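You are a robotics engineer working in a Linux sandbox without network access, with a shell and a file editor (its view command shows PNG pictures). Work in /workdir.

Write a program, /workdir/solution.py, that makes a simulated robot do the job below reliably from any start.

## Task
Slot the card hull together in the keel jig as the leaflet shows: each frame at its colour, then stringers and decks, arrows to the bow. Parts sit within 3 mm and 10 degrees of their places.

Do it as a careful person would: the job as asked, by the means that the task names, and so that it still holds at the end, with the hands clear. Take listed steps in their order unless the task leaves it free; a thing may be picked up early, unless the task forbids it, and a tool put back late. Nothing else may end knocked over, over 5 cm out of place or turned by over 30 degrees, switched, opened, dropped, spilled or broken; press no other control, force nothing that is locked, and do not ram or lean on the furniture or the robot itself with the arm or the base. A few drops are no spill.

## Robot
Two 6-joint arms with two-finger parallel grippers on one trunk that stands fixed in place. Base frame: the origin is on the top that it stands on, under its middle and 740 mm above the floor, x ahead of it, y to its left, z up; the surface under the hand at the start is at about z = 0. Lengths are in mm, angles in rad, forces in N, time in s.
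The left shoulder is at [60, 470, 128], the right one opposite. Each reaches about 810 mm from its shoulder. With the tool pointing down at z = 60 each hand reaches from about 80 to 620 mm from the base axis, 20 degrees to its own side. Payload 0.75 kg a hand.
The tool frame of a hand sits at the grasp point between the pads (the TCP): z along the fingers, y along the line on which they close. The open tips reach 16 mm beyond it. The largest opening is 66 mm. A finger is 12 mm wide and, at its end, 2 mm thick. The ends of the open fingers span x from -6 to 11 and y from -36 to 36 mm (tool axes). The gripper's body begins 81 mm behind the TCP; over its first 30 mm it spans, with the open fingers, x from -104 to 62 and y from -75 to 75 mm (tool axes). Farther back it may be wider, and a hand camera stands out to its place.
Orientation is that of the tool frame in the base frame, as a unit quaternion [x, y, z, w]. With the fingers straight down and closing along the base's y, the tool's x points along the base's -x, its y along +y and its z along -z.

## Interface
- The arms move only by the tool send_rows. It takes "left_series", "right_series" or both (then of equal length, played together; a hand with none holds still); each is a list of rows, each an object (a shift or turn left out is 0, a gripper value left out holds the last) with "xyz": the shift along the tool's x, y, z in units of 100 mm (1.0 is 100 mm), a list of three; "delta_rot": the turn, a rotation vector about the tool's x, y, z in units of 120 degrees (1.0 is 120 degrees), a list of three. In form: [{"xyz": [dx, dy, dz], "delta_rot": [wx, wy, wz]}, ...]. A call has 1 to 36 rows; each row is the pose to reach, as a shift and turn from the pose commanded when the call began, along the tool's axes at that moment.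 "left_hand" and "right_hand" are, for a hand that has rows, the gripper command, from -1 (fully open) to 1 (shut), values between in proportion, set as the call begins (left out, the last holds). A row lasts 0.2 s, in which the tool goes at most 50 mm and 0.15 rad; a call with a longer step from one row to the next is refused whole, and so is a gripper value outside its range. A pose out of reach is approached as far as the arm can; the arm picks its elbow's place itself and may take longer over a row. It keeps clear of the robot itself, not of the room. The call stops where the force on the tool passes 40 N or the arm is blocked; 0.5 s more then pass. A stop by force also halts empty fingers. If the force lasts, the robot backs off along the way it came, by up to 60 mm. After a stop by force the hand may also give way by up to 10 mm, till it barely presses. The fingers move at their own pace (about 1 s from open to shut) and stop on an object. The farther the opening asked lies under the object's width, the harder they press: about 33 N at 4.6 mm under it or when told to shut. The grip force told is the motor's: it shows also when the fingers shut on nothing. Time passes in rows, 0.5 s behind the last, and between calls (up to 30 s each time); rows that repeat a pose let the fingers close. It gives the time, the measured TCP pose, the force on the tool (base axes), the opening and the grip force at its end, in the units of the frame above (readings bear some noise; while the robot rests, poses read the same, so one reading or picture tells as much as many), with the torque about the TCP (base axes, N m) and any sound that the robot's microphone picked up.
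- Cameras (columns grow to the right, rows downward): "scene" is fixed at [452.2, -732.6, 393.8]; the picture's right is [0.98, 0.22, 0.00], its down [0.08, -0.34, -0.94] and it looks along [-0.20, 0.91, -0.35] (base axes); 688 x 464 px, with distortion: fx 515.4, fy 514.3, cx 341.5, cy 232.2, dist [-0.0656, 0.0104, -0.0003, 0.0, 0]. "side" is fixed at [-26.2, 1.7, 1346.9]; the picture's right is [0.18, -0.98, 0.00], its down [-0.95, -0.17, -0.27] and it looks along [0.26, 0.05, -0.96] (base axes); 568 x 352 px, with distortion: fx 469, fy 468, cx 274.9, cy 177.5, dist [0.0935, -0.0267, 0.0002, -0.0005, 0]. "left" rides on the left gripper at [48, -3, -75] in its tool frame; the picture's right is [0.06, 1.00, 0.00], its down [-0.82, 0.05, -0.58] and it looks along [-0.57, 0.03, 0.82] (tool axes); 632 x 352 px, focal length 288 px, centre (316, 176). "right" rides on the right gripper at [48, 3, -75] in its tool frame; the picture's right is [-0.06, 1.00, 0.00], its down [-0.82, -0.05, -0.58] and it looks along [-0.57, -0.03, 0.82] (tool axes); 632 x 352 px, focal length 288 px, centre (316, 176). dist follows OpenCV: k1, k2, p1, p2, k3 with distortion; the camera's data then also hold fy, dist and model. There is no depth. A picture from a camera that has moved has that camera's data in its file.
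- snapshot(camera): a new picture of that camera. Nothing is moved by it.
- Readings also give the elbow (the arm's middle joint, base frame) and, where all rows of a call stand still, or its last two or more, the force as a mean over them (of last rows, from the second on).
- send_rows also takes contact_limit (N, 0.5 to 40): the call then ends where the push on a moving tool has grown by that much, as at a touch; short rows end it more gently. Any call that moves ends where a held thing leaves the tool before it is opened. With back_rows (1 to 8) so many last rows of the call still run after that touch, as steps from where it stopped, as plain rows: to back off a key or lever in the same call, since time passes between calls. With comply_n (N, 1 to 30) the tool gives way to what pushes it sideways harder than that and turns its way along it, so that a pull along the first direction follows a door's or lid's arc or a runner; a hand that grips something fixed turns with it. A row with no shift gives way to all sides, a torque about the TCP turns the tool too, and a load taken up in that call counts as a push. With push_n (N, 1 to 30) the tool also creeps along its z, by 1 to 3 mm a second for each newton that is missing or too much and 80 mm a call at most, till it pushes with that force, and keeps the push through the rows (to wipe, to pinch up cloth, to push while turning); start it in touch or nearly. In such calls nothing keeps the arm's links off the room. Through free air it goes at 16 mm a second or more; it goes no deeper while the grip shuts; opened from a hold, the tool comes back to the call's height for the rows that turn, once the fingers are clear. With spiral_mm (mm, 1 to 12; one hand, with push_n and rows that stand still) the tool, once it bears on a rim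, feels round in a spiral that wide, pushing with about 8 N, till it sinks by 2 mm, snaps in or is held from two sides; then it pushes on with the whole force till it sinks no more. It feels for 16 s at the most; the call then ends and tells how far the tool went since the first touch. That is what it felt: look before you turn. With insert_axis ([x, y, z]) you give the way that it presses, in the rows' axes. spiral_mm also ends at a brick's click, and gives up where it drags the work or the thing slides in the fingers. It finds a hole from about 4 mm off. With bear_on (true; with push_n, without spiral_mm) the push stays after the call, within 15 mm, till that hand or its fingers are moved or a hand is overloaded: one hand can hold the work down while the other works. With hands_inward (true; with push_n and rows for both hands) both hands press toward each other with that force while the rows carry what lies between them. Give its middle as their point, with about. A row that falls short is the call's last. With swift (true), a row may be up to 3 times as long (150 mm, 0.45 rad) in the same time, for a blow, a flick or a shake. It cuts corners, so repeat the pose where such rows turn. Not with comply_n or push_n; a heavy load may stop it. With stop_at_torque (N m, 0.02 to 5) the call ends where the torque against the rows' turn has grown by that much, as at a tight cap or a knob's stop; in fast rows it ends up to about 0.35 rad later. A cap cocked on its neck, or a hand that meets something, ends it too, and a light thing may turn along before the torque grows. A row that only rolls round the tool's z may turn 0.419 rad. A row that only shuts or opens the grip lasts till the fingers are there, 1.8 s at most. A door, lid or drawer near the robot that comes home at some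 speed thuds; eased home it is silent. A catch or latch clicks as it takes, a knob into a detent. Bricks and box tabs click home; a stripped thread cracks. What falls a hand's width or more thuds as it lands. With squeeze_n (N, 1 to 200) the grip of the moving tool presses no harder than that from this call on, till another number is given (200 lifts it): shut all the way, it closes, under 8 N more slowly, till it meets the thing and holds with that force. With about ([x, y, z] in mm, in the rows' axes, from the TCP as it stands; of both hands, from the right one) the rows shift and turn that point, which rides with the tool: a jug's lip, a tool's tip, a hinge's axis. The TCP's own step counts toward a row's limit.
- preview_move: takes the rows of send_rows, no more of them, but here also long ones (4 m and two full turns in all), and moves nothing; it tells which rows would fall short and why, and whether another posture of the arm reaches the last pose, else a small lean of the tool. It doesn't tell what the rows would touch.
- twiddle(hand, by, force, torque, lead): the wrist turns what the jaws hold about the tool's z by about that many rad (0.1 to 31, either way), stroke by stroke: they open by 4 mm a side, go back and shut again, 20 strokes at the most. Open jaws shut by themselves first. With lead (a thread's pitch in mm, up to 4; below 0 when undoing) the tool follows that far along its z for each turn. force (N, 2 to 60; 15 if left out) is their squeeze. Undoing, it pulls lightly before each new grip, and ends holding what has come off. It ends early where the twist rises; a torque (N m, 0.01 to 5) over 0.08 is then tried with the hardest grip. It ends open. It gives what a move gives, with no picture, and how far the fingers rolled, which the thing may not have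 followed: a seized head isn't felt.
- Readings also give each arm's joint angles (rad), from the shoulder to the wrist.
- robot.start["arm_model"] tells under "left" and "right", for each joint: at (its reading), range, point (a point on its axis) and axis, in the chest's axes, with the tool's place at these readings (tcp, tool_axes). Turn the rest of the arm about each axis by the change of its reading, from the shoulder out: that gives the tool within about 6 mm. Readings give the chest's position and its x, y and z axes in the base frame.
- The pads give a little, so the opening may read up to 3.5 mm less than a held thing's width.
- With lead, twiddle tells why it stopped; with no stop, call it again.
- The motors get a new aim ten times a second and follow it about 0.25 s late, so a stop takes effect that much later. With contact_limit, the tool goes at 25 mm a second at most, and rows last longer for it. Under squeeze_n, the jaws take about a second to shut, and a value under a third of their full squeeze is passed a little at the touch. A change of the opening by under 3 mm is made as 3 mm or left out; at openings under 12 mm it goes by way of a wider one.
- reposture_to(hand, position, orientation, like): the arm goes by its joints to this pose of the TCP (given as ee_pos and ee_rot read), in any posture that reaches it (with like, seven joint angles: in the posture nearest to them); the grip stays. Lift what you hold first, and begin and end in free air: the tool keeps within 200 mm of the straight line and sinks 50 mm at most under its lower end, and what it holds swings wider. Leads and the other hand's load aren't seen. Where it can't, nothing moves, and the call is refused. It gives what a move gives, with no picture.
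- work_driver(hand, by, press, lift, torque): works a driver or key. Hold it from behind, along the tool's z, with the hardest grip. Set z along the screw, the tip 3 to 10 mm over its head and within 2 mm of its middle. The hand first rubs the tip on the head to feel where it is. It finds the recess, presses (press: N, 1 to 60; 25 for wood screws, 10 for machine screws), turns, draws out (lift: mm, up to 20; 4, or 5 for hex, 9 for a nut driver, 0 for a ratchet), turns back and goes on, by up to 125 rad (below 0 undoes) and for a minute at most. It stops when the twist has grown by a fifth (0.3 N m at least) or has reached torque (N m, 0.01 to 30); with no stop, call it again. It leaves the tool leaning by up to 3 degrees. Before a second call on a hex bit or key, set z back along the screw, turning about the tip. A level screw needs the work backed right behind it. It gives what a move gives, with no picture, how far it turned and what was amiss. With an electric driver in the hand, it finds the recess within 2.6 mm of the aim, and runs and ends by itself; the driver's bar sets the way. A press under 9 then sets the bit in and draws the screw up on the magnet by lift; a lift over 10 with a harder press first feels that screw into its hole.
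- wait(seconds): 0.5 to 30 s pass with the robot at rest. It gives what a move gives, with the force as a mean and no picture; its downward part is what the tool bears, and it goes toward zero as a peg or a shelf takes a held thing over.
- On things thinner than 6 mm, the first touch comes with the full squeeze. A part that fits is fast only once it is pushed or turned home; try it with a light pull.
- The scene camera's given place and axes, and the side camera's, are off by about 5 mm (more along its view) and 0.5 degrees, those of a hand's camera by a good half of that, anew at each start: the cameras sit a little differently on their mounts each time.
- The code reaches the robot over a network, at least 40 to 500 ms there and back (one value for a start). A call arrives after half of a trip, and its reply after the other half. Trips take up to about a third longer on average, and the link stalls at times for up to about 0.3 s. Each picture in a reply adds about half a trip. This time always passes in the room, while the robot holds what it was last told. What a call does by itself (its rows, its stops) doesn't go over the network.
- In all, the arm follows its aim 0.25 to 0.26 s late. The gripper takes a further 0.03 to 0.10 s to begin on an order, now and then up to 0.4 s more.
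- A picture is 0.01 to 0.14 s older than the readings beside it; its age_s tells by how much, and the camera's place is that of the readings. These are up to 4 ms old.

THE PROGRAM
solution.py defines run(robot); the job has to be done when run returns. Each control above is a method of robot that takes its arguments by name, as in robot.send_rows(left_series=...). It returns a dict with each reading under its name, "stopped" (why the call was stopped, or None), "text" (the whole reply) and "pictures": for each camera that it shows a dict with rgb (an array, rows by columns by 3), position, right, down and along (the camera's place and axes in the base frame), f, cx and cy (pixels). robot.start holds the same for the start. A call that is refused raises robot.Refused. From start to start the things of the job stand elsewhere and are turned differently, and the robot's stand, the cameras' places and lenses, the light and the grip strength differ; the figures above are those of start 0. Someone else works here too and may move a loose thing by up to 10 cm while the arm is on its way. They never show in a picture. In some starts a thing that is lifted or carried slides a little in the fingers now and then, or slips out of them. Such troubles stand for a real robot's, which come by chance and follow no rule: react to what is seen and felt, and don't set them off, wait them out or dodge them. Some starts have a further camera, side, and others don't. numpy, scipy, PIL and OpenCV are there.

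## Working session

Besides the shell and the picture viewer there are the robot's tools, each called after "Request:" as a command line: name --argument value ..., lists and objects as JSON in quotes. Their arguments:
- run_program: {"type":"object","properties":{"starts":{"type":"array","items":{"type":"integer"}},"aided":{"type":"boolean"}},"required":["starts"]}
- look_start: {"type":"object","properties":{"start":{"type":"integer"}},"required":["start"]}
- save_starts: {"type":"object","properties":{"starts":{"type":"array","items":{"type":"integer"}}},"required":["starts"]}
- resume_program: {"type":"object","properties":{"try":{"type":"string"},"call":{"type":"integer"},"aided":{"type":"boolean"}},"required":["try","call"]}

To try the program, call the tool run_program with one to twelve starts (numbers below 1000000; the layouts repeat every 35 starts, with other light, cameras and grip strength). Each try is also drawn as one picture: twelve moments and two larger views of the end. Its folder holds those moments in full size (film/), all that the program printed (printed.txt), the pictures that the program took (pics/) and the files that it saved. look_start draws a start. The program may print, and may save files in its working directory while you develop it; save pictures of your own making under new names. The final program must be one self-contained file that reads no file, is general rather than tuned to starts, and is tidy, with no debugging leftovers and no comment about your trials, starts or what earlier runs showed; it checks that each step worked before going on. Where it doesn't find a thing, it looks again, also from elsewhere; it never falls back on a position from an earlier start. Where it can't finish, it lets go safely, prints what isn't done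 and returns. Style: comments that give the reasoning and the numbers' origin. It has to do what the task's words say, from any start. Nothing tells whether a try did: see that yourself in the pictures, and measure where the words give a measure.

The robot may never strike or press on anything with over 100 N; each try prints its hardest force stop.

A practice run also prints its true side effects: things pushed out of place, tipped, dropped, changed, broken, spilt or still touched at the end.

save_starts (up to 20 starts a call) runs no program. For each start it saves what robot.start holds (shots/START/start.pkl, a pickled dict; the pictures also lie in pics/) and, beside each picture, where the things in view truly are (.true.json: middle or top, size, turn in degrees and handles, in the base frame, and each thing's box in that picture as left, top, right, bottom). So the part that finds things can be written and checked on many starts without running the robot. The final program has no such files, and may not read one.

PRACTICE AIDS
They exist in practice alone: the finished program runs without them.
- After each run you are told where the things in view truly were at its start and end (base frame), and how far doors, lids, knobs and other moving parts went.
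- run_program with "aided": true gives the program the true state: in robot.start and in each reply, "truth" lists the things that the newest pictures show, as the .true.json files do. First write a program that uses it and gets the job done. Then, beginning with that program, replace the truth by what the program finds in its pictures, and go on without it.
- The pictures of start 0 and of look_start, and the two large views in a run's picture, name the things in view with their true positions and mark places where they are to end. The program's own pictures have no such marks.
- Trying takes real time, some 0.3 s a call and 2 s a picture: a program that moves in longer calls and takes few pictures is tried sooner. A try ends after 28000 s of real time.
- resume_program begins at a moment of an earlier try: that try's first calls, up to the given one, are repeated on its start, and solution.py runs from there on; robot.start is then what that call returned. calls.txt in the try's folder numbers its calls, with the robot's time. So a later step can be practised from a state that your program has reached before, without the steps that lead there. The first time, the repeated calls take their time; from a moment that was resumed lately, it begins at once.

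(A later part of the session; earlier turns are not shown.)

```bash
cd /workdir; wc -l src/*.py; cat src/a_head.py src/b_models.py src/c_view.py
```

```text
   99 src/a_head.py
  194 src/b_models.py
  163 src/c_view.py
  283 src/d_world.py
  173 src/e_hand.py
  139 src/f_room.py
  125 src/g_rig.py
  107 src/h_find.py
  140 src/i_parts.py
  452 src/j_job.py
 1875 total
"""Slots the card hull together in the keel jig.

The slots are 0.6 mm wider than the card, while the hands lie millimetres and degrees from where
they are read. So nothing is done by readings alone. Models of the bench and the parts are laid over
the hand cameras' pictures, edge on edge, and one Kalman filter keeps what that tells about the arms
and the parts. While one hand sets a part in, the other watches from the side.

Lengths are in mm and angles in rad unless degrees are named. Poses are 4 x 4 matrices. The bench
frame has its origin on the table under the middle of the frame rack, y to the bow and z up.
"""
import itertools

import cv2
import numpy as np
from numpy.linalg import inv, norm, solve
from scipy.optimize import linear_sum_assignment
from scipy.spatial import ConvexHull


# ---------------------------------------------------------------- poses

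UP = np.array([0.0, 0.0, 1.0])
DOWN = np.diag([-1.0, 1.0, -1.0])  # the tool with its fingers straight down


def skew(v):
    return np.array([[0, -v[2], v[1]], [v[2], 0, -v[0]], [-v[1], v[0], 0]], float)


def rotation(vector):
    return cv2.Rodrigues(np.asarray(vector, float))[0]


def rotation_vector(matrix):
    q = quaternion(matrix)
    return q[:3] * 2 * np.arctan2(norm(q[:3]), q[3]) / max(norm(q[:3]), 1e-12)


def quaternion(m):
    """[x, y, z, w] with w >= 0, taken from the best conditioned row of the outer product."""
    trace = m[0, 0] + m[1, 1] + m[2, 2]
    outer = np.empty((4, 4))
    outer[:3, :3] = m + m.T + (1 - trace) * np.eye(3)
    outer[3] = outer[:, 3] = m[2, 1] - m[1, 2], m[0, 2] - m[2, 0], m[1, 0] - m[0, 1], 1 + trace
    q = outer[outer.diagonal().argmax()]
    return q / norm(q) * (1 if q[3] >= 0 else -1)


def from_quaternion(q):
    q = np.asarray(q, float) / norm(q)
    s = skew(q[:3])
    return np.eye(3) + 2 * q[3] * s + 2 * s @ s


def pose(turn=np.eye(3), at=(0, 0, 0)):
    m = np.eye(4)
    m[:3, :3], m[:3, 3] = turn, at
    return m


def shift(x=0.0, y=0.0, z=0.0):
    return pose(at=(x, y, z))


def turn(x=0.0, y=0.0, z=0.0):
    """The pose that turns by a rotation vector given in degrees."""
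    return pose(rotation(np.radians([x, y, z])))


def nudge(twist):
    """The pose that shifts by twist[:3] and turns by twist[3:]."""
    return pose(rotation(twist[3:]), twist[:3])


def difference(a, b):
    """The shift and turn that lead from pose a to pose b, in the axes that both are given in."""
    return np.r_[b[:3, 3] - a[:3, 3], rotation_vector(b[:3, :3] @ a[:3, :3].T)]


def adjoint(m):
    """Carries a twist from the axes of pose m to the axes that m is given in."""
    a = np.zeros((6, 6))
    a[:3, :3] = a[3:, 3:] = m[:3, :3]
    a[:3, 3:] = skew(m[:3, 3]) @ m[:3, :3]
    return a


def carry(m, points):
    return np.asarray(points) @ m[:3, :3].T + m[:3, 3]


def heading(m):
    """The turn of a pose about the vertical, in degrees; a lean does not count."""
    return np.degrees(np.arctan2(m[1, 0] - m[0, 1], m[0, 0] + m[1, 1]))


def spread(shifts, degrees):
    """Standard deviations of a pose: along x, y, z and about x, y, z."""
    return np.r_[np.broadcast_to(shifts, 3), np.radians(np.broadcast_to(degrees, 3))]


# ---------------------------------------------------------------- models

# Colours as the cameras give them on faces that look up; upright faces are about half as bright.
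# 'none' stands for whatever hides things and has no colour to rely on.
PAINT = dict(none=(128, 128, 128), table=(235, 205, 150), mat=(65, 113, 80), wood=(190, 152, 90),
             block=(200, 165, 100), card=(175, 150, 92), flute=(148, 137, 100), grey=(180, 188, 154),
             steel=(220, 220, 190), red=(220, 52, 38), orange=(222, 102, 26), yellow=(235, 180, 28),
             green=(26, 120, 75), teal=(50, 170, 150), blue=(57, 117, 205), purple=(110, 65, 125),
             pink=(238, 130, 130), black=(46, 45, 37), white=(225, 235, 208), lawn=(44, 170, 112),
             slate=(155, 163, 146), ink=(30, 30, 30))

# The kit's dimensions, here and in the functions below, are measured from close pictures of it,
# to about 0.2 mm. All card is 4 thick and all slots are 4.6 wide, most with a mouth 2.5 wider a side.
# Frames in the leaflet's order, bow to stern: half-widths at the top, 20 up, and at the foot.
FRAMES = dict(red=(21, 17.2, 10), orange=(32, 26, 17), yellow=(39, 32.5, 20), green=(44, 37.4, 23),
              teal=(46, 40, 25), blue=(46, 40.6, 26.7), purple=(45, 39.9, 27), pink=(42, 37.2, 25),
              black=(38, 33.3, 22))
UNSLOTTED = ('red', 'orange', 'black')  # the stringers end between orange and black
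STATIONS = {colour: 145 - 42 * i for i, colour in enumerate(FRAMES)}  # slots along the keel
TABS = (166, 124, 82, -2, -44, -86, -128, -170)
# Decks in the leaflet's order: colour, half-widths along it, its two slots, its place along the keel.
DECKS = dict(bow=('red', [(31.5, -52), (21, -11), (2, 52)], (10, -32), 156),
             fore=('white', [(46, -62), (44.3, -21), (39.2, 21), (32.3, 62)], (42, -42), 40),
             middle=('lawn', [(45, -41), (46, 0), (46, 41)], (21, -21), -65),
             stern=('slate', [(36.1, -51), (38, -32), (42, 10), (45, 51)], (31, -11), -159))
JIG_X = -118
KEEL_SEAT = shift(JIG_X, 5, 14)
KEEL_REST = shift(138, 5, 6)
STRINGER_RESTS = (shift(74, 0, 6), shift(106, 0, 6))
RACK_SLOTS = [shift(0, y, 6) for y in range(-160, 161, 40)]


class Shape:
    """Flat faces with a paint each, and the edges at which they meet."""

    def __init__(self):
        self.faces, self.paints, self.normals, self.lifts, self.edges = [], [], [], [], []

    def face(self, points, paint, normal, lift=0.0):
        self.faces.append(np.asarray(points, float))
        self.paints.append(paint)
        self.normals.append(normal)
        self.lifts.append(lift)  # a print is drawn this far over what it is printed on
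        return len(self.faces) - 1

    def prism(self, outline, axis, low, high, paint, rim=None):
        outline = np.array(outline, float)
        ahead = np.roll(outline, -1, 0)
        sense = np.sign(np.sum(outline[:, 0] * ahead[:, 1] - outline[:, 1] * ahead[:, 0]))
        a, b = np.insert(outline, axis, low, 1), np.insert(outline, axis, high, 1)
        foot, top = self.face(a, paint, -np.eye(3)[axis]), self.face(b, paint, np.eye(3)[axis])
        for i, d in enumerate(ahead - outline):
            j = (i + 1) % len(outline)
            normal = np.insert(sense * np.array([d[1], -d[0]]) / norm(d), axis, 0)
            side = self.face([a[i], a[j], b[j], b[i]], rim or paint, normal)
            self.edges += [(a[i], a[j], foot, side), (b[i], b[j], top, side), (a[j], b[j], side, top + 1 + j)]
        return self

    def box(self, x, y, z, paint):
        return self.prism(rectangle(x, y), 2, *z, paint)

    def mark(self, outline, axis, at, paint, facing=1, lift=0.3):
        points = np.insert(np.array(outline, float), axis, at, 1)
        face = self.face(points, paint, facing * np.eye(3)[axis], lift)
        self.edges += [(points[i - 1], points[i], face, face) for i in range(len(points))]
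        return self

    def screen(self, points):
        """A convex body that only hides what lies behind it."""
        points = np.array(points, float)
        hull = ConvexHull(points)
        for corners, plane in zip(hull.simplices, hull.equations):
            self.face(points[corners], 'none', plane[:3])
        return self

    def done(self):
        self.corners = np.vstack(self.faces)
        self.cuts = np.cumsum([0] + [len(face) for face in self.faces])
        self.normals, self.lifts = np.array(self.normals, float), np.array(self.lifts)
        self.colours = np.array([PAINT[paint] for paint in self.paints], float)
        self.starts, self.ends = (np.array([e[k] for e in self.edges]).reshape(-1, 3) for k in (0, 1))
        self.between = np.array([e[2:] for e in self.edges], int).reshape(-1, 2)
        return self


def rectangle(x, y):
    return [(x[0], y[0]), (x[1], y[0]), (x[1], y[1]), (x[0], y[1])]


def mirrored(half):
    return half + [(-across, along) for across, along in half[::-1]]


def notch(middle, top, depth):
    """A slot with its mouth, as part of an outline that runs towards lower numbers."""
    return [(middle + x, top - z) for x, z in mirrored([(4.8, 0), (2.3, 4), (2.3, depth)])]


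def bench_shape():
    shape = Shape()

    def cheeks(axis, middle, span, foot, top):
        for side in (-1, 1):
            outline = [(2.3, foot), (11.5, foot), (11.5, top), (5.3, top), (2.3, top - 3.5)]
            shape.prism([(middle + side * x, z) for x, z in outline], axis, *span, 'block')

    def screw(x, y, z):
        corners = np.arange(6) * np.pi / 3
        shape.mark(np.c_[x + 3.8 * np.cos(corners), y + 3.8 * np.sin(corners)], 2, z + 0.5, 'steel')

    shape.face(np.insert(rectangle((-900, 900), (-900, 900)), 2, 0, 1), 'table', UP, -0.3)
    shape.mark(rectangle((-180, 170), (-360, 360)), 2, 0, 'mat', lift=0)
    shape.screen([(x, y, z) for x, z in ((160, 0), (310, 260), (310, 0)) for y in (-200, 200)])  # leaflet
    # The jig: a board with three pairs of cheeks, a stop at each end and the arrow to the bow.
    shape.box((JIG_X - 32, JIG_X + 32), (-218, 202), (0, 14), 'wood')
    for y in (-165, 3, 129):
        cheeks(1, JIG_X, (y - 10, y + 10), 14, 31)
    for stop in ([(-215.7, 14), (-205.6, 14), (-205.6, 28), (-209.6, 32), (-215.7, 32)],
                 [(179.7, 14), (191.7, 14), (191.7, 24), (186.6, 24)]):
        shape.prism(stop, 0, JIG_X - 12, JIG_X + 12, 'block')
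    shape.mark([(JIG_X - 28, 176), (JIG_X - 14, 176), (JIG_X - 21, 191)], 2, 14, 'red', lift=0.1)
    # The rack of the frames, and the two rests of the stringers and the keel.
    shape.box((-35, 35), (-186, 186), (0, 6), 'wood')
    for slot in RACK_SLOTS:
        cheeks(0, slot[1, 3], (-25, 25), 6, 22)
    for side in (-1, 1):
        for x, y, z in ((JIG_X + 22 * side, -206, 14), (JIG_X + 22 * side, 190, 14),
                        (29 * side, -180, 6), (29 * side, 180, 6)):
            screw(x, y, z)
        span = (95 * side - 11, 95 * side + 11)
        shape.box((60, 152), span, (0, 6), 'wood')
        for x, top in ((74, 13), (106, 13), (138, 24)):
            cheeks(1, x, span, 6, top)
    return shape.done()


# Each part has its origin in the middle of its lower edge or face, and the bench's axes when seated.

def keel_shape():
    shape, outline = Shape(), [(-210, 0), (174, 0), (210, 52)]
    for colour, y in STATIONS.items():
        if y + 21 in TABS:
            outline += [(y + 21 + d, z) for d, z in mirrored([(6, 52), (6, 55.5), (3.5, 60)])]
        outline += notch(y, 52, 26)
        for side in (-1, 1):
            shape.mark(rectangle((y - 8, y + 8), (8.5, 24.5)), 0, 2 * side, colour, side)
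    return shape.prism(outline + [(-210, 52)], 0, -2, 2, 'card', 'flute').done()


def frame_shape(colour):
    top, waist, foot = FRAMES[colour]
    half = [(2.3, 24), (2.3, 4), (4.8, 0), (foot, 0), (waist, 20), (top, 50)]
    if colour not in UNSLOTTED:
        half += notch(22, 50, 16)
    return Shape().prism(mirrored(half), 1, -2, 2, colour).done()


def stringer_shape():
    return Shape().prism(mirrored([(139.5, 0), (142.5, 3), (142.5, 16)]), 0, -2, 2, 'grey', 'flute').done()


def deck_shape(name):
    paint, side, slots, _ = DECKS[name]
    shape = Shape().prism(mirrored(side), 2, 0, 4, paint, 'flute')
    for y in slots:
        shape.mark(rectangle((-2.3, 2.3), (y - 6.3, y + 6.3)), 2, 4, 'none')
    if name != 'bow':  # the bow deck's own point is its arrow
        shape.mark([(-3.7, slots[0] + 8.3), (3.7, slots[0] + 8.3), (0, slots[0] + 16)], 2, 4, 'ink')
    knob = np.mean(slots)
    return shape.box((-12, 12), (knob - 9, knob + 9), (4, 19), 'block').done()


# The middle of the fingertips in the tool frame, and three straight edges of a finger that its own
# camera sees in outline (y counts from the pad). Both are measured from the hand cameras' pictures.
TIP = np.array([3.3, 0.0, 15.8])
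FINGER_EDGES = (((17.4, 21.5, -29), (9.2, 4.5, 11)), ((6, 0, 15.84), (0, 0, 15.84)),
                ((-2.2, 0.2, 14), (-19, 4.9, -33)))


def finger_shape(side):
    """A finger, grown by 1 mm so that no edge is sought right at its rim."""
    wedge = [(x, y, 17) for x in (-2.5, 9.2) for y in (-0.8, 3.2)]
    knee = [(21.2, 5, -43), (21.2, 28.5, -43), (-24.5, 5, -44), (-24.5, 28.5, -44)]
    root = [(x, y, z) for x, z in ((24, -43), (32, -52), (32, -66), (-32, -66), (-25, -44)) for y in (5, 42)]
    flip = (1, side, 1)
    return Shape().screen(np.multiply(wedge + knee, flip)).screen(np.multiply(root, flip)).done()


def gripper_shape():
    """The gripper's body and wrist, as the other cameras see them."""
    return Shape().screen(list(itertools.product((-104, 62), (-75, 75), (-81, -130)))).screen(
        list(itertools.product((-40, 40), (-40, 40), (-130, -240)))).done()


# ---------------------------------------------------------------- pictures

NEAR = 8.0  # nothing nearer to a camera is drawn
# From the logarithms of red, green and blue to brightness and two hues. A shadow changes only the first.
HUES = np.array([[1, 1, 1], [1, -1, 0], [1, 1, -2]]) / np.sqrt([[3], [2], [6]])


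def hues_of(rgb):
    return (np.log(np.add(rgb, 10.0)) @ HUES.T).astype(np.float32)


def cut_near(corners):
    kept = []
    for a, b in zip(corners, np.roll(corners, -1, 0)):
        if a[2] >= NEAR:
            kept.append(a)
        if (a[2] >= NEAR) != (b[2] >= NEAR):
            kept.append(a + (b - a) * (NEAR - a[2]) / (b[2] - a[2]))
    return np.array(kept)


def sample(image, pixels):
    return cv2.remap(image, pixels.astype(np.float32), None, cv2.INTER_LINEAR, borderMode=cv2.BORDER_REPLICATE)


class Picture:
    """A picture freed from its lens's distortion."""

    def __init__(self, data):
        self.focal, self.centre = data['f'], np.array([data['cx'], data['cy']]) - 0.5
        self.read = pose(from_quaternion(quaternion(np.array([data['right'], data['down'], data['along']]).T)),
                         data['position'])
        self.rgb = np.ascontiguousarray(data['rgb'])
        if data.get('dist') is not None:
            lens, ideal = (np.array([[self.focal, 0, self.centre[0]], [0, fy, self.centre[1]], [0, 0, 1]])
                           for fy in (data.get('fy', self.focal), self.focal))
            self.rgb = cv2.undistort(self.rgb, lens, np.array(data['dist'], float), None, ideal)
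        self.size = np.array(self.rgb.shape[1::-1])
        self.smooth = cv2.GaussianBlur(self.rgb.astype(np.float32), (0, 0), 0.6)
        self.hues = hues_of(self.smooth)

    def pixels(self, points):
        return self.focal * points[..., :2] / np.maximum(points[..., 2:], NEAR) + self.centre

    def slopes(self, points, normals):
        """How far the pictures of points move along the normals under a twist in the camera's axes."""
        j = self.focal / points[:, 2:] * np.c_[normals, -np.sum(normals * points[:, :2], 1) / points[:, 2]]
        return np.c_[j, np.cross(points, j)]

    def steps(self, pixels, normals, expected, reach):
        """The four likeliest steps of colour within reach along each normal: offsets and weights.

        expected holds the step that the model predicts, or zeros where it can't tell.
        """
        t = np.arange(-reach - 1, reach + 1.01, 0.5)
        line = pixels[:, None] + t[:, None] * normals[:, None]
        beside = (normals[:, ::-1] * (1.2, -1.2))[:, None]
        colour = sum(sample(self.smooth, line + k * beside) for k in (-1, 0, 1)) / 3
        rise = colour[:, 4:] - colour[:, :-4]
        # Hue counts for more than brightness, which shadows change too.
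        relative = rise / (cv2.blur(colour, (9, 1))[:, 2:-2] + 10) @ HUES.T * (0.5, 1.5, 1.5)
        expected = expected * (0.3, 1.5, 1.5)
        size, wanted = norm(relative, axis=2), norm(expected, axis=1, keepdims=True)
        likeness = np.einsum('nsk,nk->ns', relative, expected) / np.maximum(size * wanted, 1e-9)
        weight = np.where(wanted > 0.2, np.clip(1.2 * likeness + 0.3, 0, 1), 0.5) * size**2 / (size**2 + 0.12**2)
        height = norm(rise @ HUES.T * (0.7, 1.3, 1.3), axis=2)
        a, b, c = height[:, :-2], height[:, 1:-1], height[:, 2:]
        weight = np.where((b >= a) & (b > c), weight[:, 1:-1], 0)
        offset = t[3:-3] + np.clip(0.25 * (a - c) / np.minimum(a - 2 * b + c, -1e-9), -0.5, 0.5)
        best = np.argsort(-weight, 1)[:, :4]
        return np.take_along_axis(offset, best, 1), np.take_along_axis(weight, best, 1)


def match(offsets, weights, width):
    """Shares each model edge out among the steps near it. Gives where it is drawn to, and how firmly."""
    share = weights * np.exp(-0.5 * (offsets / width) ** 2)
    total = share.sum(1)
    return (share * offsets).sum(1) / np.maximum(total, 1e-9), total / (total + 0.15)


class Drawing:
    """What a camera would see of some shapes: the face and its nearness (1 / depth) at each pixel."""

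    def __init__(self, picture, camera, items):
        self.picture = picture
        self.items = [(shape, inv(camera) @ place) for shape, place in items]
        self.firsts = np.cumsum([0] + [len(shape.faces) for shape, _ in items])
        self.face = np.full(picture.size[::-1], -1, np.int32)
        self.near = np.zeros(picture.size[::-1], np.float32)
        for first, (shape, place) in zip(self.firsts, self.items):
            self.draw(first, shape, place)
        # The last entry of each table stands for the pixels that show nothing.
        lit = [shape.colours * (0.6 + 0.4 * np.clip(shape.normals @ place[2, :3], -0.3, 1))[:, None] for shape, place in items]
        self.hues = hues_of(np.vstack(lit + [(0, 0, 0)]))
        self.paints = np.array([paint for shape, _ in items for paint in shape.paints] + ['none'])
        self.owner = np.r_[np.repeat(np.arange(len(items)), np.diff(self.firsts)), -1]

    def draw(self, first, shape, place):
        picture, heads = self.picture, shape.cuts[:-1]
        corners, normals = carry(place, shape.corners), shape.normals @ place[:3, :3].T
        planes, pixels = np.sum(normals * corners[heads], 1), picture.pixels(corners)
        nearest, farthest = np.minimum.reduceat(corners[:, 2], heads), np.maximum.reduceat(corners[:, 2], heads)
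        inside = ((np.maximum.reduceat(pixels, heads) > 0) & (np.minimum.reduceat(pixels, heads) < picture.size)).all(1)
        xs, ys = (((np.arange(n) - c) / picture.focal).astype(np.float32) for n, c in zip(picture.size, picture.centre))
        for k in np.flatnonzero((planes < -0.5) & (farthest > NEAR) & (inside | (nearest < NEAR))):
            own = slice(*shape.cuts[k:k + 2])
            outline = pixels[own] if nearest[k] >= NEAR else picture.pixels(cut_near(corners[own]))
            x0, y0 = np.maximum(outline.min(0), 0).astype(int)
            x1, y1 = np.minimum(outline.max(0) + 2, picture.size).astype(int)
            if x1 <= x0 or y1 <= y0:
                continue
            mask = np.zeros((y1 - y0, x1 - x0), np.uint8)
            cv2.fillPoly(mask, [np.round((outline - (x0, y0)) * 16).astype(np.int32)], 1, shift=4)
            a, b, c = (normals[k] / (planes[k] + shape.lifts[k])).tolist()
            near = np.minimum(a * xs[x0:x1] + (b * ys[y0:y1, None] + c), 1 / max(float(nearest[k]) - 2, NEAR))
            mask = mask.view(bool) & (near > self.near[y0:y1, x0:x1])
            np.copyto(self.near[y0:y1, x0:x1], near, where=mask)
            self.face[y0:y1, x0:x1][mask] = first + k

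    def surface(self, pitch):
        """Pixels on a grid that show a known paint: their faces, and their points in the camera's axes."""
        rows, columns = np.nonzero((self.paints != 'none')[self.face[::pitch, ::pitch]])
        rows, columns = rows * pitch, columns * pitch
        rays = np.c_[(np.c_[columns, rows] - self.picture.centre) / self.picture.focal, np.ones(len(rows))]
        return self.face[rows, columns], rays / self.near[rows, columns, None]

    def edges(self, index, pitch=5.0):
        """Points on the visible edges of one item: in its own axes, as pixels, with the edges' normals
        in the picture, the steps of colour to expect there and the number of points on the same edge."""
        (shape, place), picture = self.items[index], self.picture
        a, b = carry(place, shape.starts), carry(place, shape.ends)
        normals = shape.normals[shape.between]
        facing = np.sum(normals @ place[:3, :3].T * a[:, None], 2) < 0
        marked = (np.sum(normals[:, 0] * normals[:, 1], 1) < 0.8) | (shape.between[:, 0] == shape.between[:, 1])
        shown = np.flatnonzero(((facing[:, 0] != facing[:, 1]) | (facing[:, 0] & marked))
                               & (np.maximum(a[:, 2], b[:, 2]) > NEAR))
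        a, b = a[shown], b[shown]
        depth = b[:, 2:] - a[:, 2:]
        cut = a + (b - a) * (NEAR - a[:, 2:]) / np.where(np.abs(depth) < 1e-9, 1e-9, depth)
        a, b = np.where(a[:, 2:] < NEAR, cut, a), np.where(b[:, 2:] < NEAR, cut, b)
        start, run = picture.pixels(a), picture.pixels(b) - picture.pixels(a)
        length = norm(run, axis=1)
        count = np.where(length < 3.5, 0, np.maximum(1, (length - 2) // pitch)).astype(int)
        i = np.repeat(np.arange(len(shown)), count)
        along = (np.arange(len(i)) - np.repeat(np.cumsum(count) - count, count) + 0.5) / count[i]
        pixels = start[i] + run[i] * along[:, None]
        inside = ((pixels > 3) & (pixels < picture.size - 4)).all(1)
        i, along, pixels = i[inside], along[inside], pixels[inside]
        across = run[i, ::-1] * (-1, 1) / length[i, None]
        along = along / b[i, 2] / (along / b[i, 2] + (1 - along) / a[i, 2])  # from the picture into space
        points = a[i] + (b - a)[i] * along[:, None]
        # An edge shows if one of its own faces lies beside it, and nothing nearer on the other side.
        sides = [tuple(np.round(pixels + k * across).astype(int).T[::-1]) for k in (-1.6, 1.6)]
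        left, right = (self.face[side] for side in sides)
        own = [(shape.between[shown[i]] + self.firsts[index] == face[:, None]).any(1) for face in (left, right)]
        behind = [self.near[side] < 1 / (0.97 * points[:, 2] - 2) for side in sides]
        seen = (left != right) & (own[0] | own[1]) & (own[0] | behind[0]) & (own[1] | behind[1])
        told = (self.paints[left] != 'none') & (self.paints[right] != 'none') & (self.paints[left] != self.paints[right])
        expected = (self.hues[right] - self.hues[left]) * told[:, None]
        fellows = np.bincount(i[seen], minlength=len(shown))[i]
        return [v[seen] for v in (carry(inv(place), points), pixels, across, expected, fellows)]
```

```bash
cd /workdir; cat src/d_world.py src/e_hand.py
```

```text
# ---------------------------------------------------------------- the filter

class Body:
    """A shape whose pose the filter keeps: on the bench or, if it has a holder, in that hand or body."""

    def __init__(self, world, name, shape):
        self.world, self.name, self.shape = world, name, shape
        self.index = world.reserve(np.ones(6))
        self.anchor = self.holder = None  # no anchor: its place isn't known

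    def put(self, anchor, doubt, about=(0, 0, 0)):
        self.anchor = anchor
        self.world.forget(self.index, spread(0.01, 0.01))
        self.loosen(doubt, about)

    def loosen(self, doubt, about=(0, 0, 0)):
        """Allows that it has shifted, or turned about one of its points, since it was last seen."""
        spreading = adjoint(shift(*about)) * doubt
        self.world.covariance[np.ix_(self.index, self.index)] += spreading @ spreading.T

    def stress(self, points):
        """How much each of its edge points counts in a fit."""
        return 1.0

    def own(self):
        return self.anchor @ nudge(self.world.x[self.index])

    def locate(self):
        """Its pose on the bench, and the twist that each of the filter's states gives that."""
        frame, slopes = self.holder.locate() if self.holder else (np.eye(4), self.world.blank())
        place = frame @ self.own()
        slopes[:, self.index] = adjoint(place)
        return place, slopes

    @property
    def place(self):
        return self.locate()[0]


class FixedCamera:
    def __init__(self, world, picture):
        self.world, self.read = world, picture.read
        self.index = world.reserve(spread((5, 5, 10), 0.5))  # as far off as the task says

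    def camera(self):
        base, slopes = self.world.base()
        place = base @ self.read @ nudge(self.world.x[self.index])
        slopes[:, self.index] = adjoint(place)
        return place, slopes


def climb(score, covariance, random, counts, keep=25):
    """The best twist under a Gaussian prior, by drawing ever closer round the best draws.

    score(twists, stage) rates many twists at once; it should judge more sharply at later stages.
    """
    values, axes = np.linalg.eigh(covariance)
    scale = axes * np.sqrt(np.maximum(values, 0))
    best, scatter = np.zeros((1, 6)), 1.3 * np.eye(6)
    for stage, count in enumerate(counts):
        draws = best[random.integers(len(best), size=count)] + random.normal(size=(count, 6)) @ scatter
        draws[:len(best)] = best
        marks = score(draws @ scale.T, stage) - 0.003 * np.sum(draws**2, 1)
        best = draws[np.argsort(-marks)[:keep]]
        scatter = 0.5 * np.linalg.cholesky(np.cov(best.T) + 1e-5 * np.eye(6)).T
    return scale @ best[0]


def least_steps(slopes, covariance):
    """The least unlikely steps of the state that bring about each of six twists."""
    gain = covariance @ slopes.T
    return gain @ inv(slopes @ gain + 1e-10 * np.eye(6))


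class World:
    """What is known of the bench, the arms and the parts: one state x with its covariance."""

    def __init__(self):
        self.x, self.covariance = np.zeros(0), np.zeros((0, 0))
        self.random = np.random.default_rng(0)
        self.hands, self.parts = [], []
        # The search for the bench starts in the middle of what both arms reach, and is wide.
        self.stand, self.index = shift(350, 50), self.reserve(spread((60, 80, 1), (0.15, 0.15, 4)))
        self.bench = Body(self, 'bench', bench_shape())
        self.bench.put(np.eye(4), np.zeros(6))
        self.edges = []  # what the last fit found of each body in each picture

    def reserve(self, doubt):
        first, count = len(self.x), len(doubt)
        self.x, self.covariance = np.pad(self.x, (0, count)), np.pad(self.covariance, (0, count))
        index = np.arange(first, first + count)
        self.forget(index, doubt)
        return index

    def forget(self, index, doubt, kept=0.0):
        """Lets states fade to zero, where they have the given doubt; kept is the share that stays."""
        self.x[index] *= kept
        self.covariance[index] *= kept
        self.covariance[:, index] *= kept
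        self.unsettle(index, doubt * np.sqrt(1 - kept**2))

    def unsettle(self, index, doubt):
        self.covariance[index, index] += doubt**2

    def blank(self):
        return np.zeros((6, len(self.x)))

    def base(self):
        """The robot's base in the bench frame, and its slopes."""
        slopes = self.blank()
        slopes[:, self.index] = -np.eye(6)
        return inv(self.stand @ nudge(self.x[self.index])), slopes

    def bodies(self):
        return [self.bench] + [part for part in self.parts if part.anchor is not None]

    def screens(self, viewer):
        return [item for hand in self.hands for item in hand.screens(hand is not viewer)]

    def draw(self, picture, viewer, extra=(), without=()):
        items = [(body.shape, body.place) for body in self.bodies() if body not in without]
        return Drawing(picture, viewer.camera()[0], list(extra) + items + self.screens(viewer))

    def shows(self, picture, viewer, body):
        """Whether enough of a body is in view to seek it."""
        return len(self.draw(picture, viewer).edges(self.bodies().index(body))[0]) >= 25

    def relative(self, body, camera):
        """A body's pose in a camera's axes, and the slopes of that."""
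        (place, slopes), back = body.locate(), inv(camera[0])
        return back @ place, adjoint(back) @ (slopes - camera[1])

    def lock(self, picture, viewer):
        """Brings the model roughly onto a picture that it is far from, by the hues of whole faces."""
        camera = viewer.camera()
        drawing = Drawing(picture, camera[0], [(body.shape, body.place) for body in self.bodies()])
        faces, points = drawing.surface(4)
        # The table's far reaches are left out: the model knows nothing of what stands there.
        near = (np.abs(carry(camera[0], points)[:, :2] + (25, 0)) < (215, 400)).all(1)
        chosen = self.random.permutation(np.flatnonzero(near))[:700]
        if len(chosen) < 100:
            return
        points, wanted = points[chosen].astype(np.float32), (drawing.hues[faces[chosen]] * (0.3, 1, 1)).astype(np.float32)
        free = (Drawing(picture, camera[0], self.screens(viewer)).face < 0).astype(np.float32)[..., None]
        free[[0, -1]] = free[:, [0, -1]] = 0
        blurs = (7, 5, 3.5, 2.5, 2, 1.5, 1.5)
        layers = {b: cv2.GaussianBlur(np.dstack([picture.hues * np.float32((0.3, 1, 1)) * free, free]), (0, 0), b)
                  for b in set(blurs)}

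        def likeness(twists, stage):
            v, w = (part[:, None].astype(np.float32) for part in (twists[:, :3], twists[:, 3:]))
            step = v + np.cross(w, points)
            seen = sample(layers[blurs[stage]], picture.pixels(points + step + np.cross(w, step) / 2))
            weight = seen[..., 3:]
            seen, total = seen[..., :3] / np.maximum(weight, 0.05), weight.sum(1, keepdims=True) + 1
            a, b = (c - np.sum(weight * c, 1, keepdims=True) / total for c in (seen, wanted))
            ab, aa, bb = (np.sum(weight * c, (1, 2)) for c in (a * b, a * a, b * b))
            return ab / np.sqrt(aa * bb + 1e-6) * np.minimum(1, total.ravel() / 250)

        slopes = self.relative(self.bench, camera)[1]
        twist = climb(likeness, slopes @ self.covariance @ slopes.T, self.random, (1500, 600, 400, 400, 300, 300, 300))
        self.x += least_steps(slopes, self.covariance) @ twist

    def measure(self, views, bodies, covariance, widest):
        """Seeks steps of colour across the model's edges, each body's as far as it is in doubt."""
        found = []
        for picture, viewer in views:
            drawing, camera = self.draw(picture, viewer), viewer.camera()
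            for index, body in enumerate(self.bodies()):
                if body not in bodies or not len(body.shape.edges) or not len((edges := drawing.edges(index))[0]):
                    continue
                points, pixels, normals, expected, fellows = edges
                place, slopes = self.relative(body, camera)
                rows = picture.slopes(carry(place, points), normals)
                doubt = np.sqrt(np.sum(rows @ (slopes @ covariance @ slopes.T) * rows, 1))
                reach = int(np.clip(3 * np.percentile(doubt, 80) + 3, 3, widest))
                offsets, weights = picture.steps(pixels, normals, expected, reach)
                # Points on one edge share its error in the model, so many count little more than a few.
                worth = body.stress(points) / (1 + fellows / 10)
                found.append(dict(picture=picture, viewer=viewer, body=body, points=points, pixels=pixels,
                                  normals=normals, offsets=offsets, weights=weights, worth=worth,
                                  rows=rows, slopes=slopes, doubt=doubt))
        return found

    def search(self, found, covariance):
        """Moves the first body, and all that goes with it, to where most edges meet a step."""
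        if sum(len(f['rows']) for f in found) < 8:
            return
        lead = found[0]['slopes']
        steps = least_steps(lead, covariance)
        rows = np.vstack([f['rows'] @ (f['slopes'] @ steps) for f in found]).astype(np.float32)
        offsets, weights, worth, doubt = (np.concatenate([f[key] for f in found]).astype(np.float32)
                                          for key in ('offsets', 'weights', 'worth', 'doubt'))
        some = self.random.choice(len(rows), min(len(rows), 250), replace=False, p=worth / worth.sum())
        rows, offsets, weights = rows[some], offsets[some].T, weights[some].T
        widths = np.geomspace(np.clip(0.5 * np.median(doubt), 1, 3), 0.8, 5).tolist()

        def met(twists, stage):
            moved = twists.astype(np.float32) @ rows.T
            return np.max([w / (1 + ((o - moved) / widths[stage]) ** 2) for o, w in zip(offsets, weights)], 0).mean(1)

        self.x += steps @ climb(met, lead @ covariance @ lead.T, self.random, (1200, 500, 300, 300, 300))

    def refine(self, found, prior, widths):
        """Gauss-Newton steps on the edges and the prior. Gives the covariance that results."""
        known = information = inv(self.covariance)
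        for width in widths:
            information, pull = known.copy(), known @ (prior - self.x)
            for f in found:
                place, slopes = self.relative(f['body'], f['viewer'].camera())
                points = carry(place, f['points'])
                gone = np.sum((f['picture'].pixels(points) - f['pixels']) * f['normals'], 1)
                miss, firm = match(f['offsets'] - gone[:, None], f['weights'], width)
                f['support'] = np.average(firm, weights=f['worth'])
                rows = f['picture'].slopes(points, f['normals'])
                weighted = rows.T * firm * f['worth'] / width**2
                information += slopes.T @ (weighted @ rows) @ slopes
                pull += slopes.T @ (weighted @ miss)
            self.x += solve(information, pull)
        return inv(information)

    def fit(self, views, doubtful, far):
        """Moves the state onto some pictures. Gives the covariance that goes with it, and the edges."""
        prior, covariance, fixed = self.x.copy(), self.covariance, []
        steady = [body for body in self.bodies() if body not in doubtful and body.holder is None]
        for picture, viewer in views:
            if far:
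                self.lock(picture, viewer)
                slopes = self.relative(self.bench, viewer.camera())[1]
                covariance = inv(inv(covariance) + slopes.T @ np.diag(spread(6, 1) ** -2) @ slopes)
            found = self.measure([(picture, viewer)], steady, covariance, 14)
            self.search(found, covariance)
            fixed += self.measure([(picture, viewer)], steady, covariance, 5) if far else found
            covariance = self.refine(fixed, prior, (1.5, 1.5, 1, 1))
        # The doubtful bodies are sought one by one, once the rest is in place, in all pictures at once.
        for body in doubtful:
            riders = [rider for rider in self.bodies() if rider.holder is body and rider not in doubtful]
            self.search(self.measure(views, [body] + riders, covariance, 24), covariance)
        found = self.measure(views, self.bodies(), covariance, 4)
        return self.refine(found, prior, (1.5, 1.2, 1, 0.8, 0.8, 0.8)), found

    def support(self, body, fewest=12, unseen=0.0):
        """The share of a body's edge points that the last fit bore out, in the picture that did it worst."""
        return min([f['support'] for f in self.edges if f['body'] is body and len(f['rows']) >= fewest], default=unseen)

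    def see(self, views, doubtful=(), far=False):
        """Takes pictures in, each with its viewer, and tells if they fitted.

        A true fit bears out 55 to 80 % of the edges and a false one under half, so a poor fit is tried
        again from farther off and the best is kept. A glimpse of the bench is too little to judge by.
        """
        prior, fits = self.x, []
        for attempt in range(4):
            self.x = prior.copy()
            covariance, self.edges = self.fit(views, doubtful, far or attempt > 1)
            fits.append((self.support(self.bench, 80, unseen=0.0 if attempt else 1.0), self.x, covariance, self.edges))
            if fits[-1][0] > 0.55:
                break
        support, self.x, covariance, self.edges = max(fits, key=lambda fit: fit[0])
        if support < 0.35:
            self.x = prior
            return False
        self.covariance = (covariance + covariance.T) / 2
        return True

    def seek(self, views, part, guesses, about=(0, 0, 0), least=0.42, enough=0.55, also=()):
        """Fits a part from guesses at its pose, each with its doubt, and tells if the best one is borne out.

        Wrong fits reach a support of about 0.35. The first fit that has enough of it is taken.
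        """
        fits = [(least, part.anchor, self.x, self.covariance)]  # as it was
        for guess, doubt in guesses:
            self.x, self.covariance = fits[0][2].copy(), fits[0][3].copy()
            part.put(guess, doubt, about)
            merit = self.see(views, [*also, part]) * self.support(part)
            if merit > fits[0][0]:
                fits.append((merit, guess, self.x, self.covariance))
            if merit > enough:
                break
        _, part.anchor, self.x, self.covariance = max(fits, key=lambda fit: fit[0])
        return len(fits) > 1


# ---------------------------------------------------------------- the arms

JOINTS = [0, 1, 3, 4, 5, 6]  # the third of the seven readings is no joint
WRIST = 200.0                # from the wrist's axes to the TCP
WANDER = spread(1.5, 0.4)    # what the joints' zero errors leave unexplained of a hand's pose


class Chain:
    """An arm's joints, from the robot's own description of them."""

    def __init__(self, model, chest):
        self.zero, self.limits = np.array(model['at'])[JOINTS], np.array(model['range'])[JOINTS]
        self.points, axes = carry(chest, np.array(model['point'])[JOINTS]), np.array(model['axis'])[JOINTS] @ chest[:3, :3].T
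        self.axes = axes / norm(axes, axis=1, keepdims=True)
        self.tool = chest @ pose(from_quaternion(quaternion(np.array(model['tool_axes']).T)), model['tcp'])

    def forward(self, q):
        """The tool's pose, and the joints' places and axes."""
        m, places, axes = np.eye(4), [], []
        for point, axis, angle in zip(self.points, self.axes, q - self.zero):
            places.append(m[:3, :3] @ point + m[:3, 3])
            axes.append(m[:3, :3] @ axis)
            r = rotation(axis * angle)
            m = m @ pose(r, point - r @ point)
        return m @ self.tool, np.array(places), np.array(axes)

    def inverse(self, goal, q):
        """The joints for a pose, on from those given; None if it is out of reach."""
        for _ in range(25):
            now, places, axes = self.forward(q)
            miss = difference(now, goal)
            if norm(miss[:3]) < 0.02 and norm(miss[3:]) < 1e-4:
                return q
            step = solve(np.vstack([np.cross(axes, now[:3, 3] - places).T, axes.T]) + 1e-9 * np.eye(6), miss)
            q = q + step * min(1, 0.5 / np.abs(step).max())
            if q[2] < self.limits[2, 0]:
                break
        return None

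    def reach(self, goal):
        """The joints for a pose, with the elbow up and the wrist unwound; None if it is out of reach."""
        q, wrist = self.zero.copy(), carry(goal, (0, 0, -WRIST)) - self.points[0]
        now = self.tool[:3, 3] - self.points[0]
        q[0] += np.arctan2(np.cross(now, wrist) @ self.axes[0], now[:2] @ wrist[:2])
        tool, _, axes = self.forward(q)
        q[5] += np.radians(heading(goal @ inv(tool))) * np.sign(axes[5, 2])
        q = self.inverse(goal, q)
        return None if q is None else (q + np.pi) % (2 * np.pi) - np.pi

    def play(self, q):
        """The middle and the half-width of the band in which friction holds each joint off its command.

        Measured by moving the joints to and fro. The shoulder's band grows with the lever it carries.
        """
        tool, places, axes = self.forward(q)
        lever = -np.cross(axes[1], tool[:3, 3] - places[1])[2]
        return (np.array([0, 0.053 * (lever - 70), 7.3, 0, 0, 0]) / 1000,
                np.array([2.3, 6 + 0.028 * lever, 8.5, 3.1, 4.4, 2.8]) / 1000)

    def room(self, q):
        """How far the nearest joint is from its stop, or the wrist or the elbow from being nearly straight."""
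        return min(np.min(q - self.limits[:, 0]), np.min(self.limits[:, 1] - q), q[4] - 0.15, q[2] - 0.15)


def mount_from_fingers(picture, mount, opening):
    """The camera's pose in the tool frame, from the outline of the open fingers against the bench."""
    lines = [np.linspace(a, b, 4 + int(norm(np.subtract(a, b)) / 2.5)) + (0, opening / 2, 0) for a, b in FINGER_EDGES]
    lines += [line[::-1] * (1, -1, 1) for line in lines]

    def outline(camera):
        pixels = [picture.pixels(carry(inv(camera), line)) for line in lines]
        runs = [(u[-1] - u[0]) / norm(u[-1] - u[0]) for u in pixels]
        normals = [np.tile((-run[1], run[0]), (len(u), 1)) for run, u in zip(runs, pixels)]
        return carry(inv(camera), np.vstack(lines)), np.vstack(pixels), np.vstack(normals)

    # First a grid of shifts, four times as wide as the mounts scatter: it gets brighter across the outline.
    light = cv2.GaussianBlur(np.log(picture.smooth.max(2) + 15), (0, 0), 1.5)
    slope = np.dstack([cv2.Sobel(light, -1, 1, 0), cv2.Sobel(light, -1, 0, 1)]) / 8
    points, _, normals = outline(mount)
    shifts = np.array(list(itertools.product(np.linspace(-8, 8, 23), np.linspace(-8, 8, 23), np.linspace(-14, 14, 21))))
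    marks = np.tanh(np.sum(sample(slope, picture.pixels(points - shifts[:, None])) * normals, 2) / 0.08).mean(1)
    error = np.r_[shifts[marks.argmax()], 0, 0, 0]
    known = np.diag(spread((2, 2, 4), 0.2) ** -2)
    for width in (3, 2, 1.5, 1, 0.8, 0.8):
        points, pixels, normals = outline(mount @ nudge(error))
        miss, firm = match(*picture.steps(pixels, normals, np.tile((2.0, 0, 0), (len(pixels), 1)), 5), width)
        rows = -picture.slopes(points, normals)
        error += solve(rows.T * firm @ rows + known, rows.T @ (firm * miss) - known @ error)
    return mount @ nudge(error)


class Hand:
    """One arm: where it truly is, by its readings and the filter, and what it was last told."""

    def __init__(self, world, name, start):
        self.world, self.name, self.side = world, name, 1 if name == 'left' else -1
        chest = pose(from_quaternion(quaternion(np.array(start['chest axes']).T)), start['chest position'])
        self.chain = Chain(start['arm_model'][name], chest)
        self.zeros = world.reserve(np.full(6, 0.04))  # they turn the tool by the task's 2 to 6 degrees
        self.wander = world.reserve(WANDER)
        self.fingers, self.gripper = [finger_shape(side) for side in (-1, 1)], gripper_shape()
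        self.sent = self.seen_at = self.cache = None
        self.lag = np.zeros(6)  # what the joints trail by, beyond what play() expects
        self.take(start)
        self.mount = self.told_mount = inv(self.read) @ Picture(start['pictures'][name]).read

    def take(self, reply):
        self.read = pose(from_quaternion(reply[self.name + '_ee_rot']), reply[self.name + '_ee_pos'])
        self.opening = reply[self.name + '_opening']
        # The joint readings come in steps of 1.5 mrad; the pose is read more finely.
        coarse = np.array(reply[self.name + '_joint angles'])[JOINTS]
        fine = self.chain.inverse(self.read, coarse)
        self.q = coarse if fine is None else fine

    def take_picture(self, picture):
        """The joints creep after a move, so the picture's own pose is newer than the last readings."""
        self.read = picture.read @ inv(self.told_mount)
        fine = self.chain.inverse(self.read, self.q)
        self.q = self.q if fine is None else fine

    def age(self):
        """Lets the filter know how far the arm has moved since it last took part in a picture."""
        if self.seen_at is not None:
            gone = difference(self.seen_at, self.read)
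            gone = np.hypot(norm(gone[:3]), 150 * norm(gone[3:]))
            self.world.forget(self.wander, WANDER, min(0.995, np.exp(-0.5 * (gone / 120) ** 2)))
        self.seen_at = self.read

    def locate(self):
        """The tool's pose on the bench, and its slopes."""
        x = self.world.x
        key = np.r_[self.q, x[self.world.index], x[self.zeros], x[self.wander], len(x)].tobytes()
        if self.cache is None or self.cache[0] != key:
            base, slopes = self.world.base()
            tool, places, axes = self.chain.forward(self.q + x[self.zeros])
            tool = base @ tool @ nudge(x[self.wander])
            slopes[:, self.zeros] = adjoint(base) @ np.vstack([np.cross(places, axes).T, axes.T])
            slopes[:, self.wander] = adjoint(tool)
            self.cache = key, tool, slopes
        return self.cache[1], self.cache[2].copy()

    @property
    def tool(self):
        return self.locate()[0]

    def camera(self):
        tool, slopes = self.locate()
        return tool @ self.mount, slopes

    def joints(self, tool, near=None):
        """What the joints must read for the tool to be truly there on the bench; None if they can't."""
        x = self.world.x
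        goal = inv(self.world.base()[0]) @ tool @ inv(nudge(x[self.wander]))
        q = self.chain.reach(goal) if near is None else self.chain.inverse(goal, near + x[self.zeros])
        return None if q is None else q - x[self.zeros]

    def commands(self, path):
        """The poses to command so that the joints, trailing as they do, pass through those of the path.

        A joint that is to move is led by the edge of its band. One that is to stay gets the middle.
        """
        poses, way = [], np.zeros(6)
        for before, q in zip([self.q] + path, path):
            way = np.clip(way + (q - before) / 0.001, -1, 1)
            middle, half = self.chain.play(q)
            poses.append(self.chain.forward(q - middle - self.lag + way * half)[0])
        return poses, np.abs(way) == 1

    def screens(self, whole):
        fingers = [(shape, self.tool @ shift(y=side * self.opening / 2)) for shape, side in zip(self.fingers, (-1, 1))]
        return fingers + [(self.gripper, self.tool)] * whole
```

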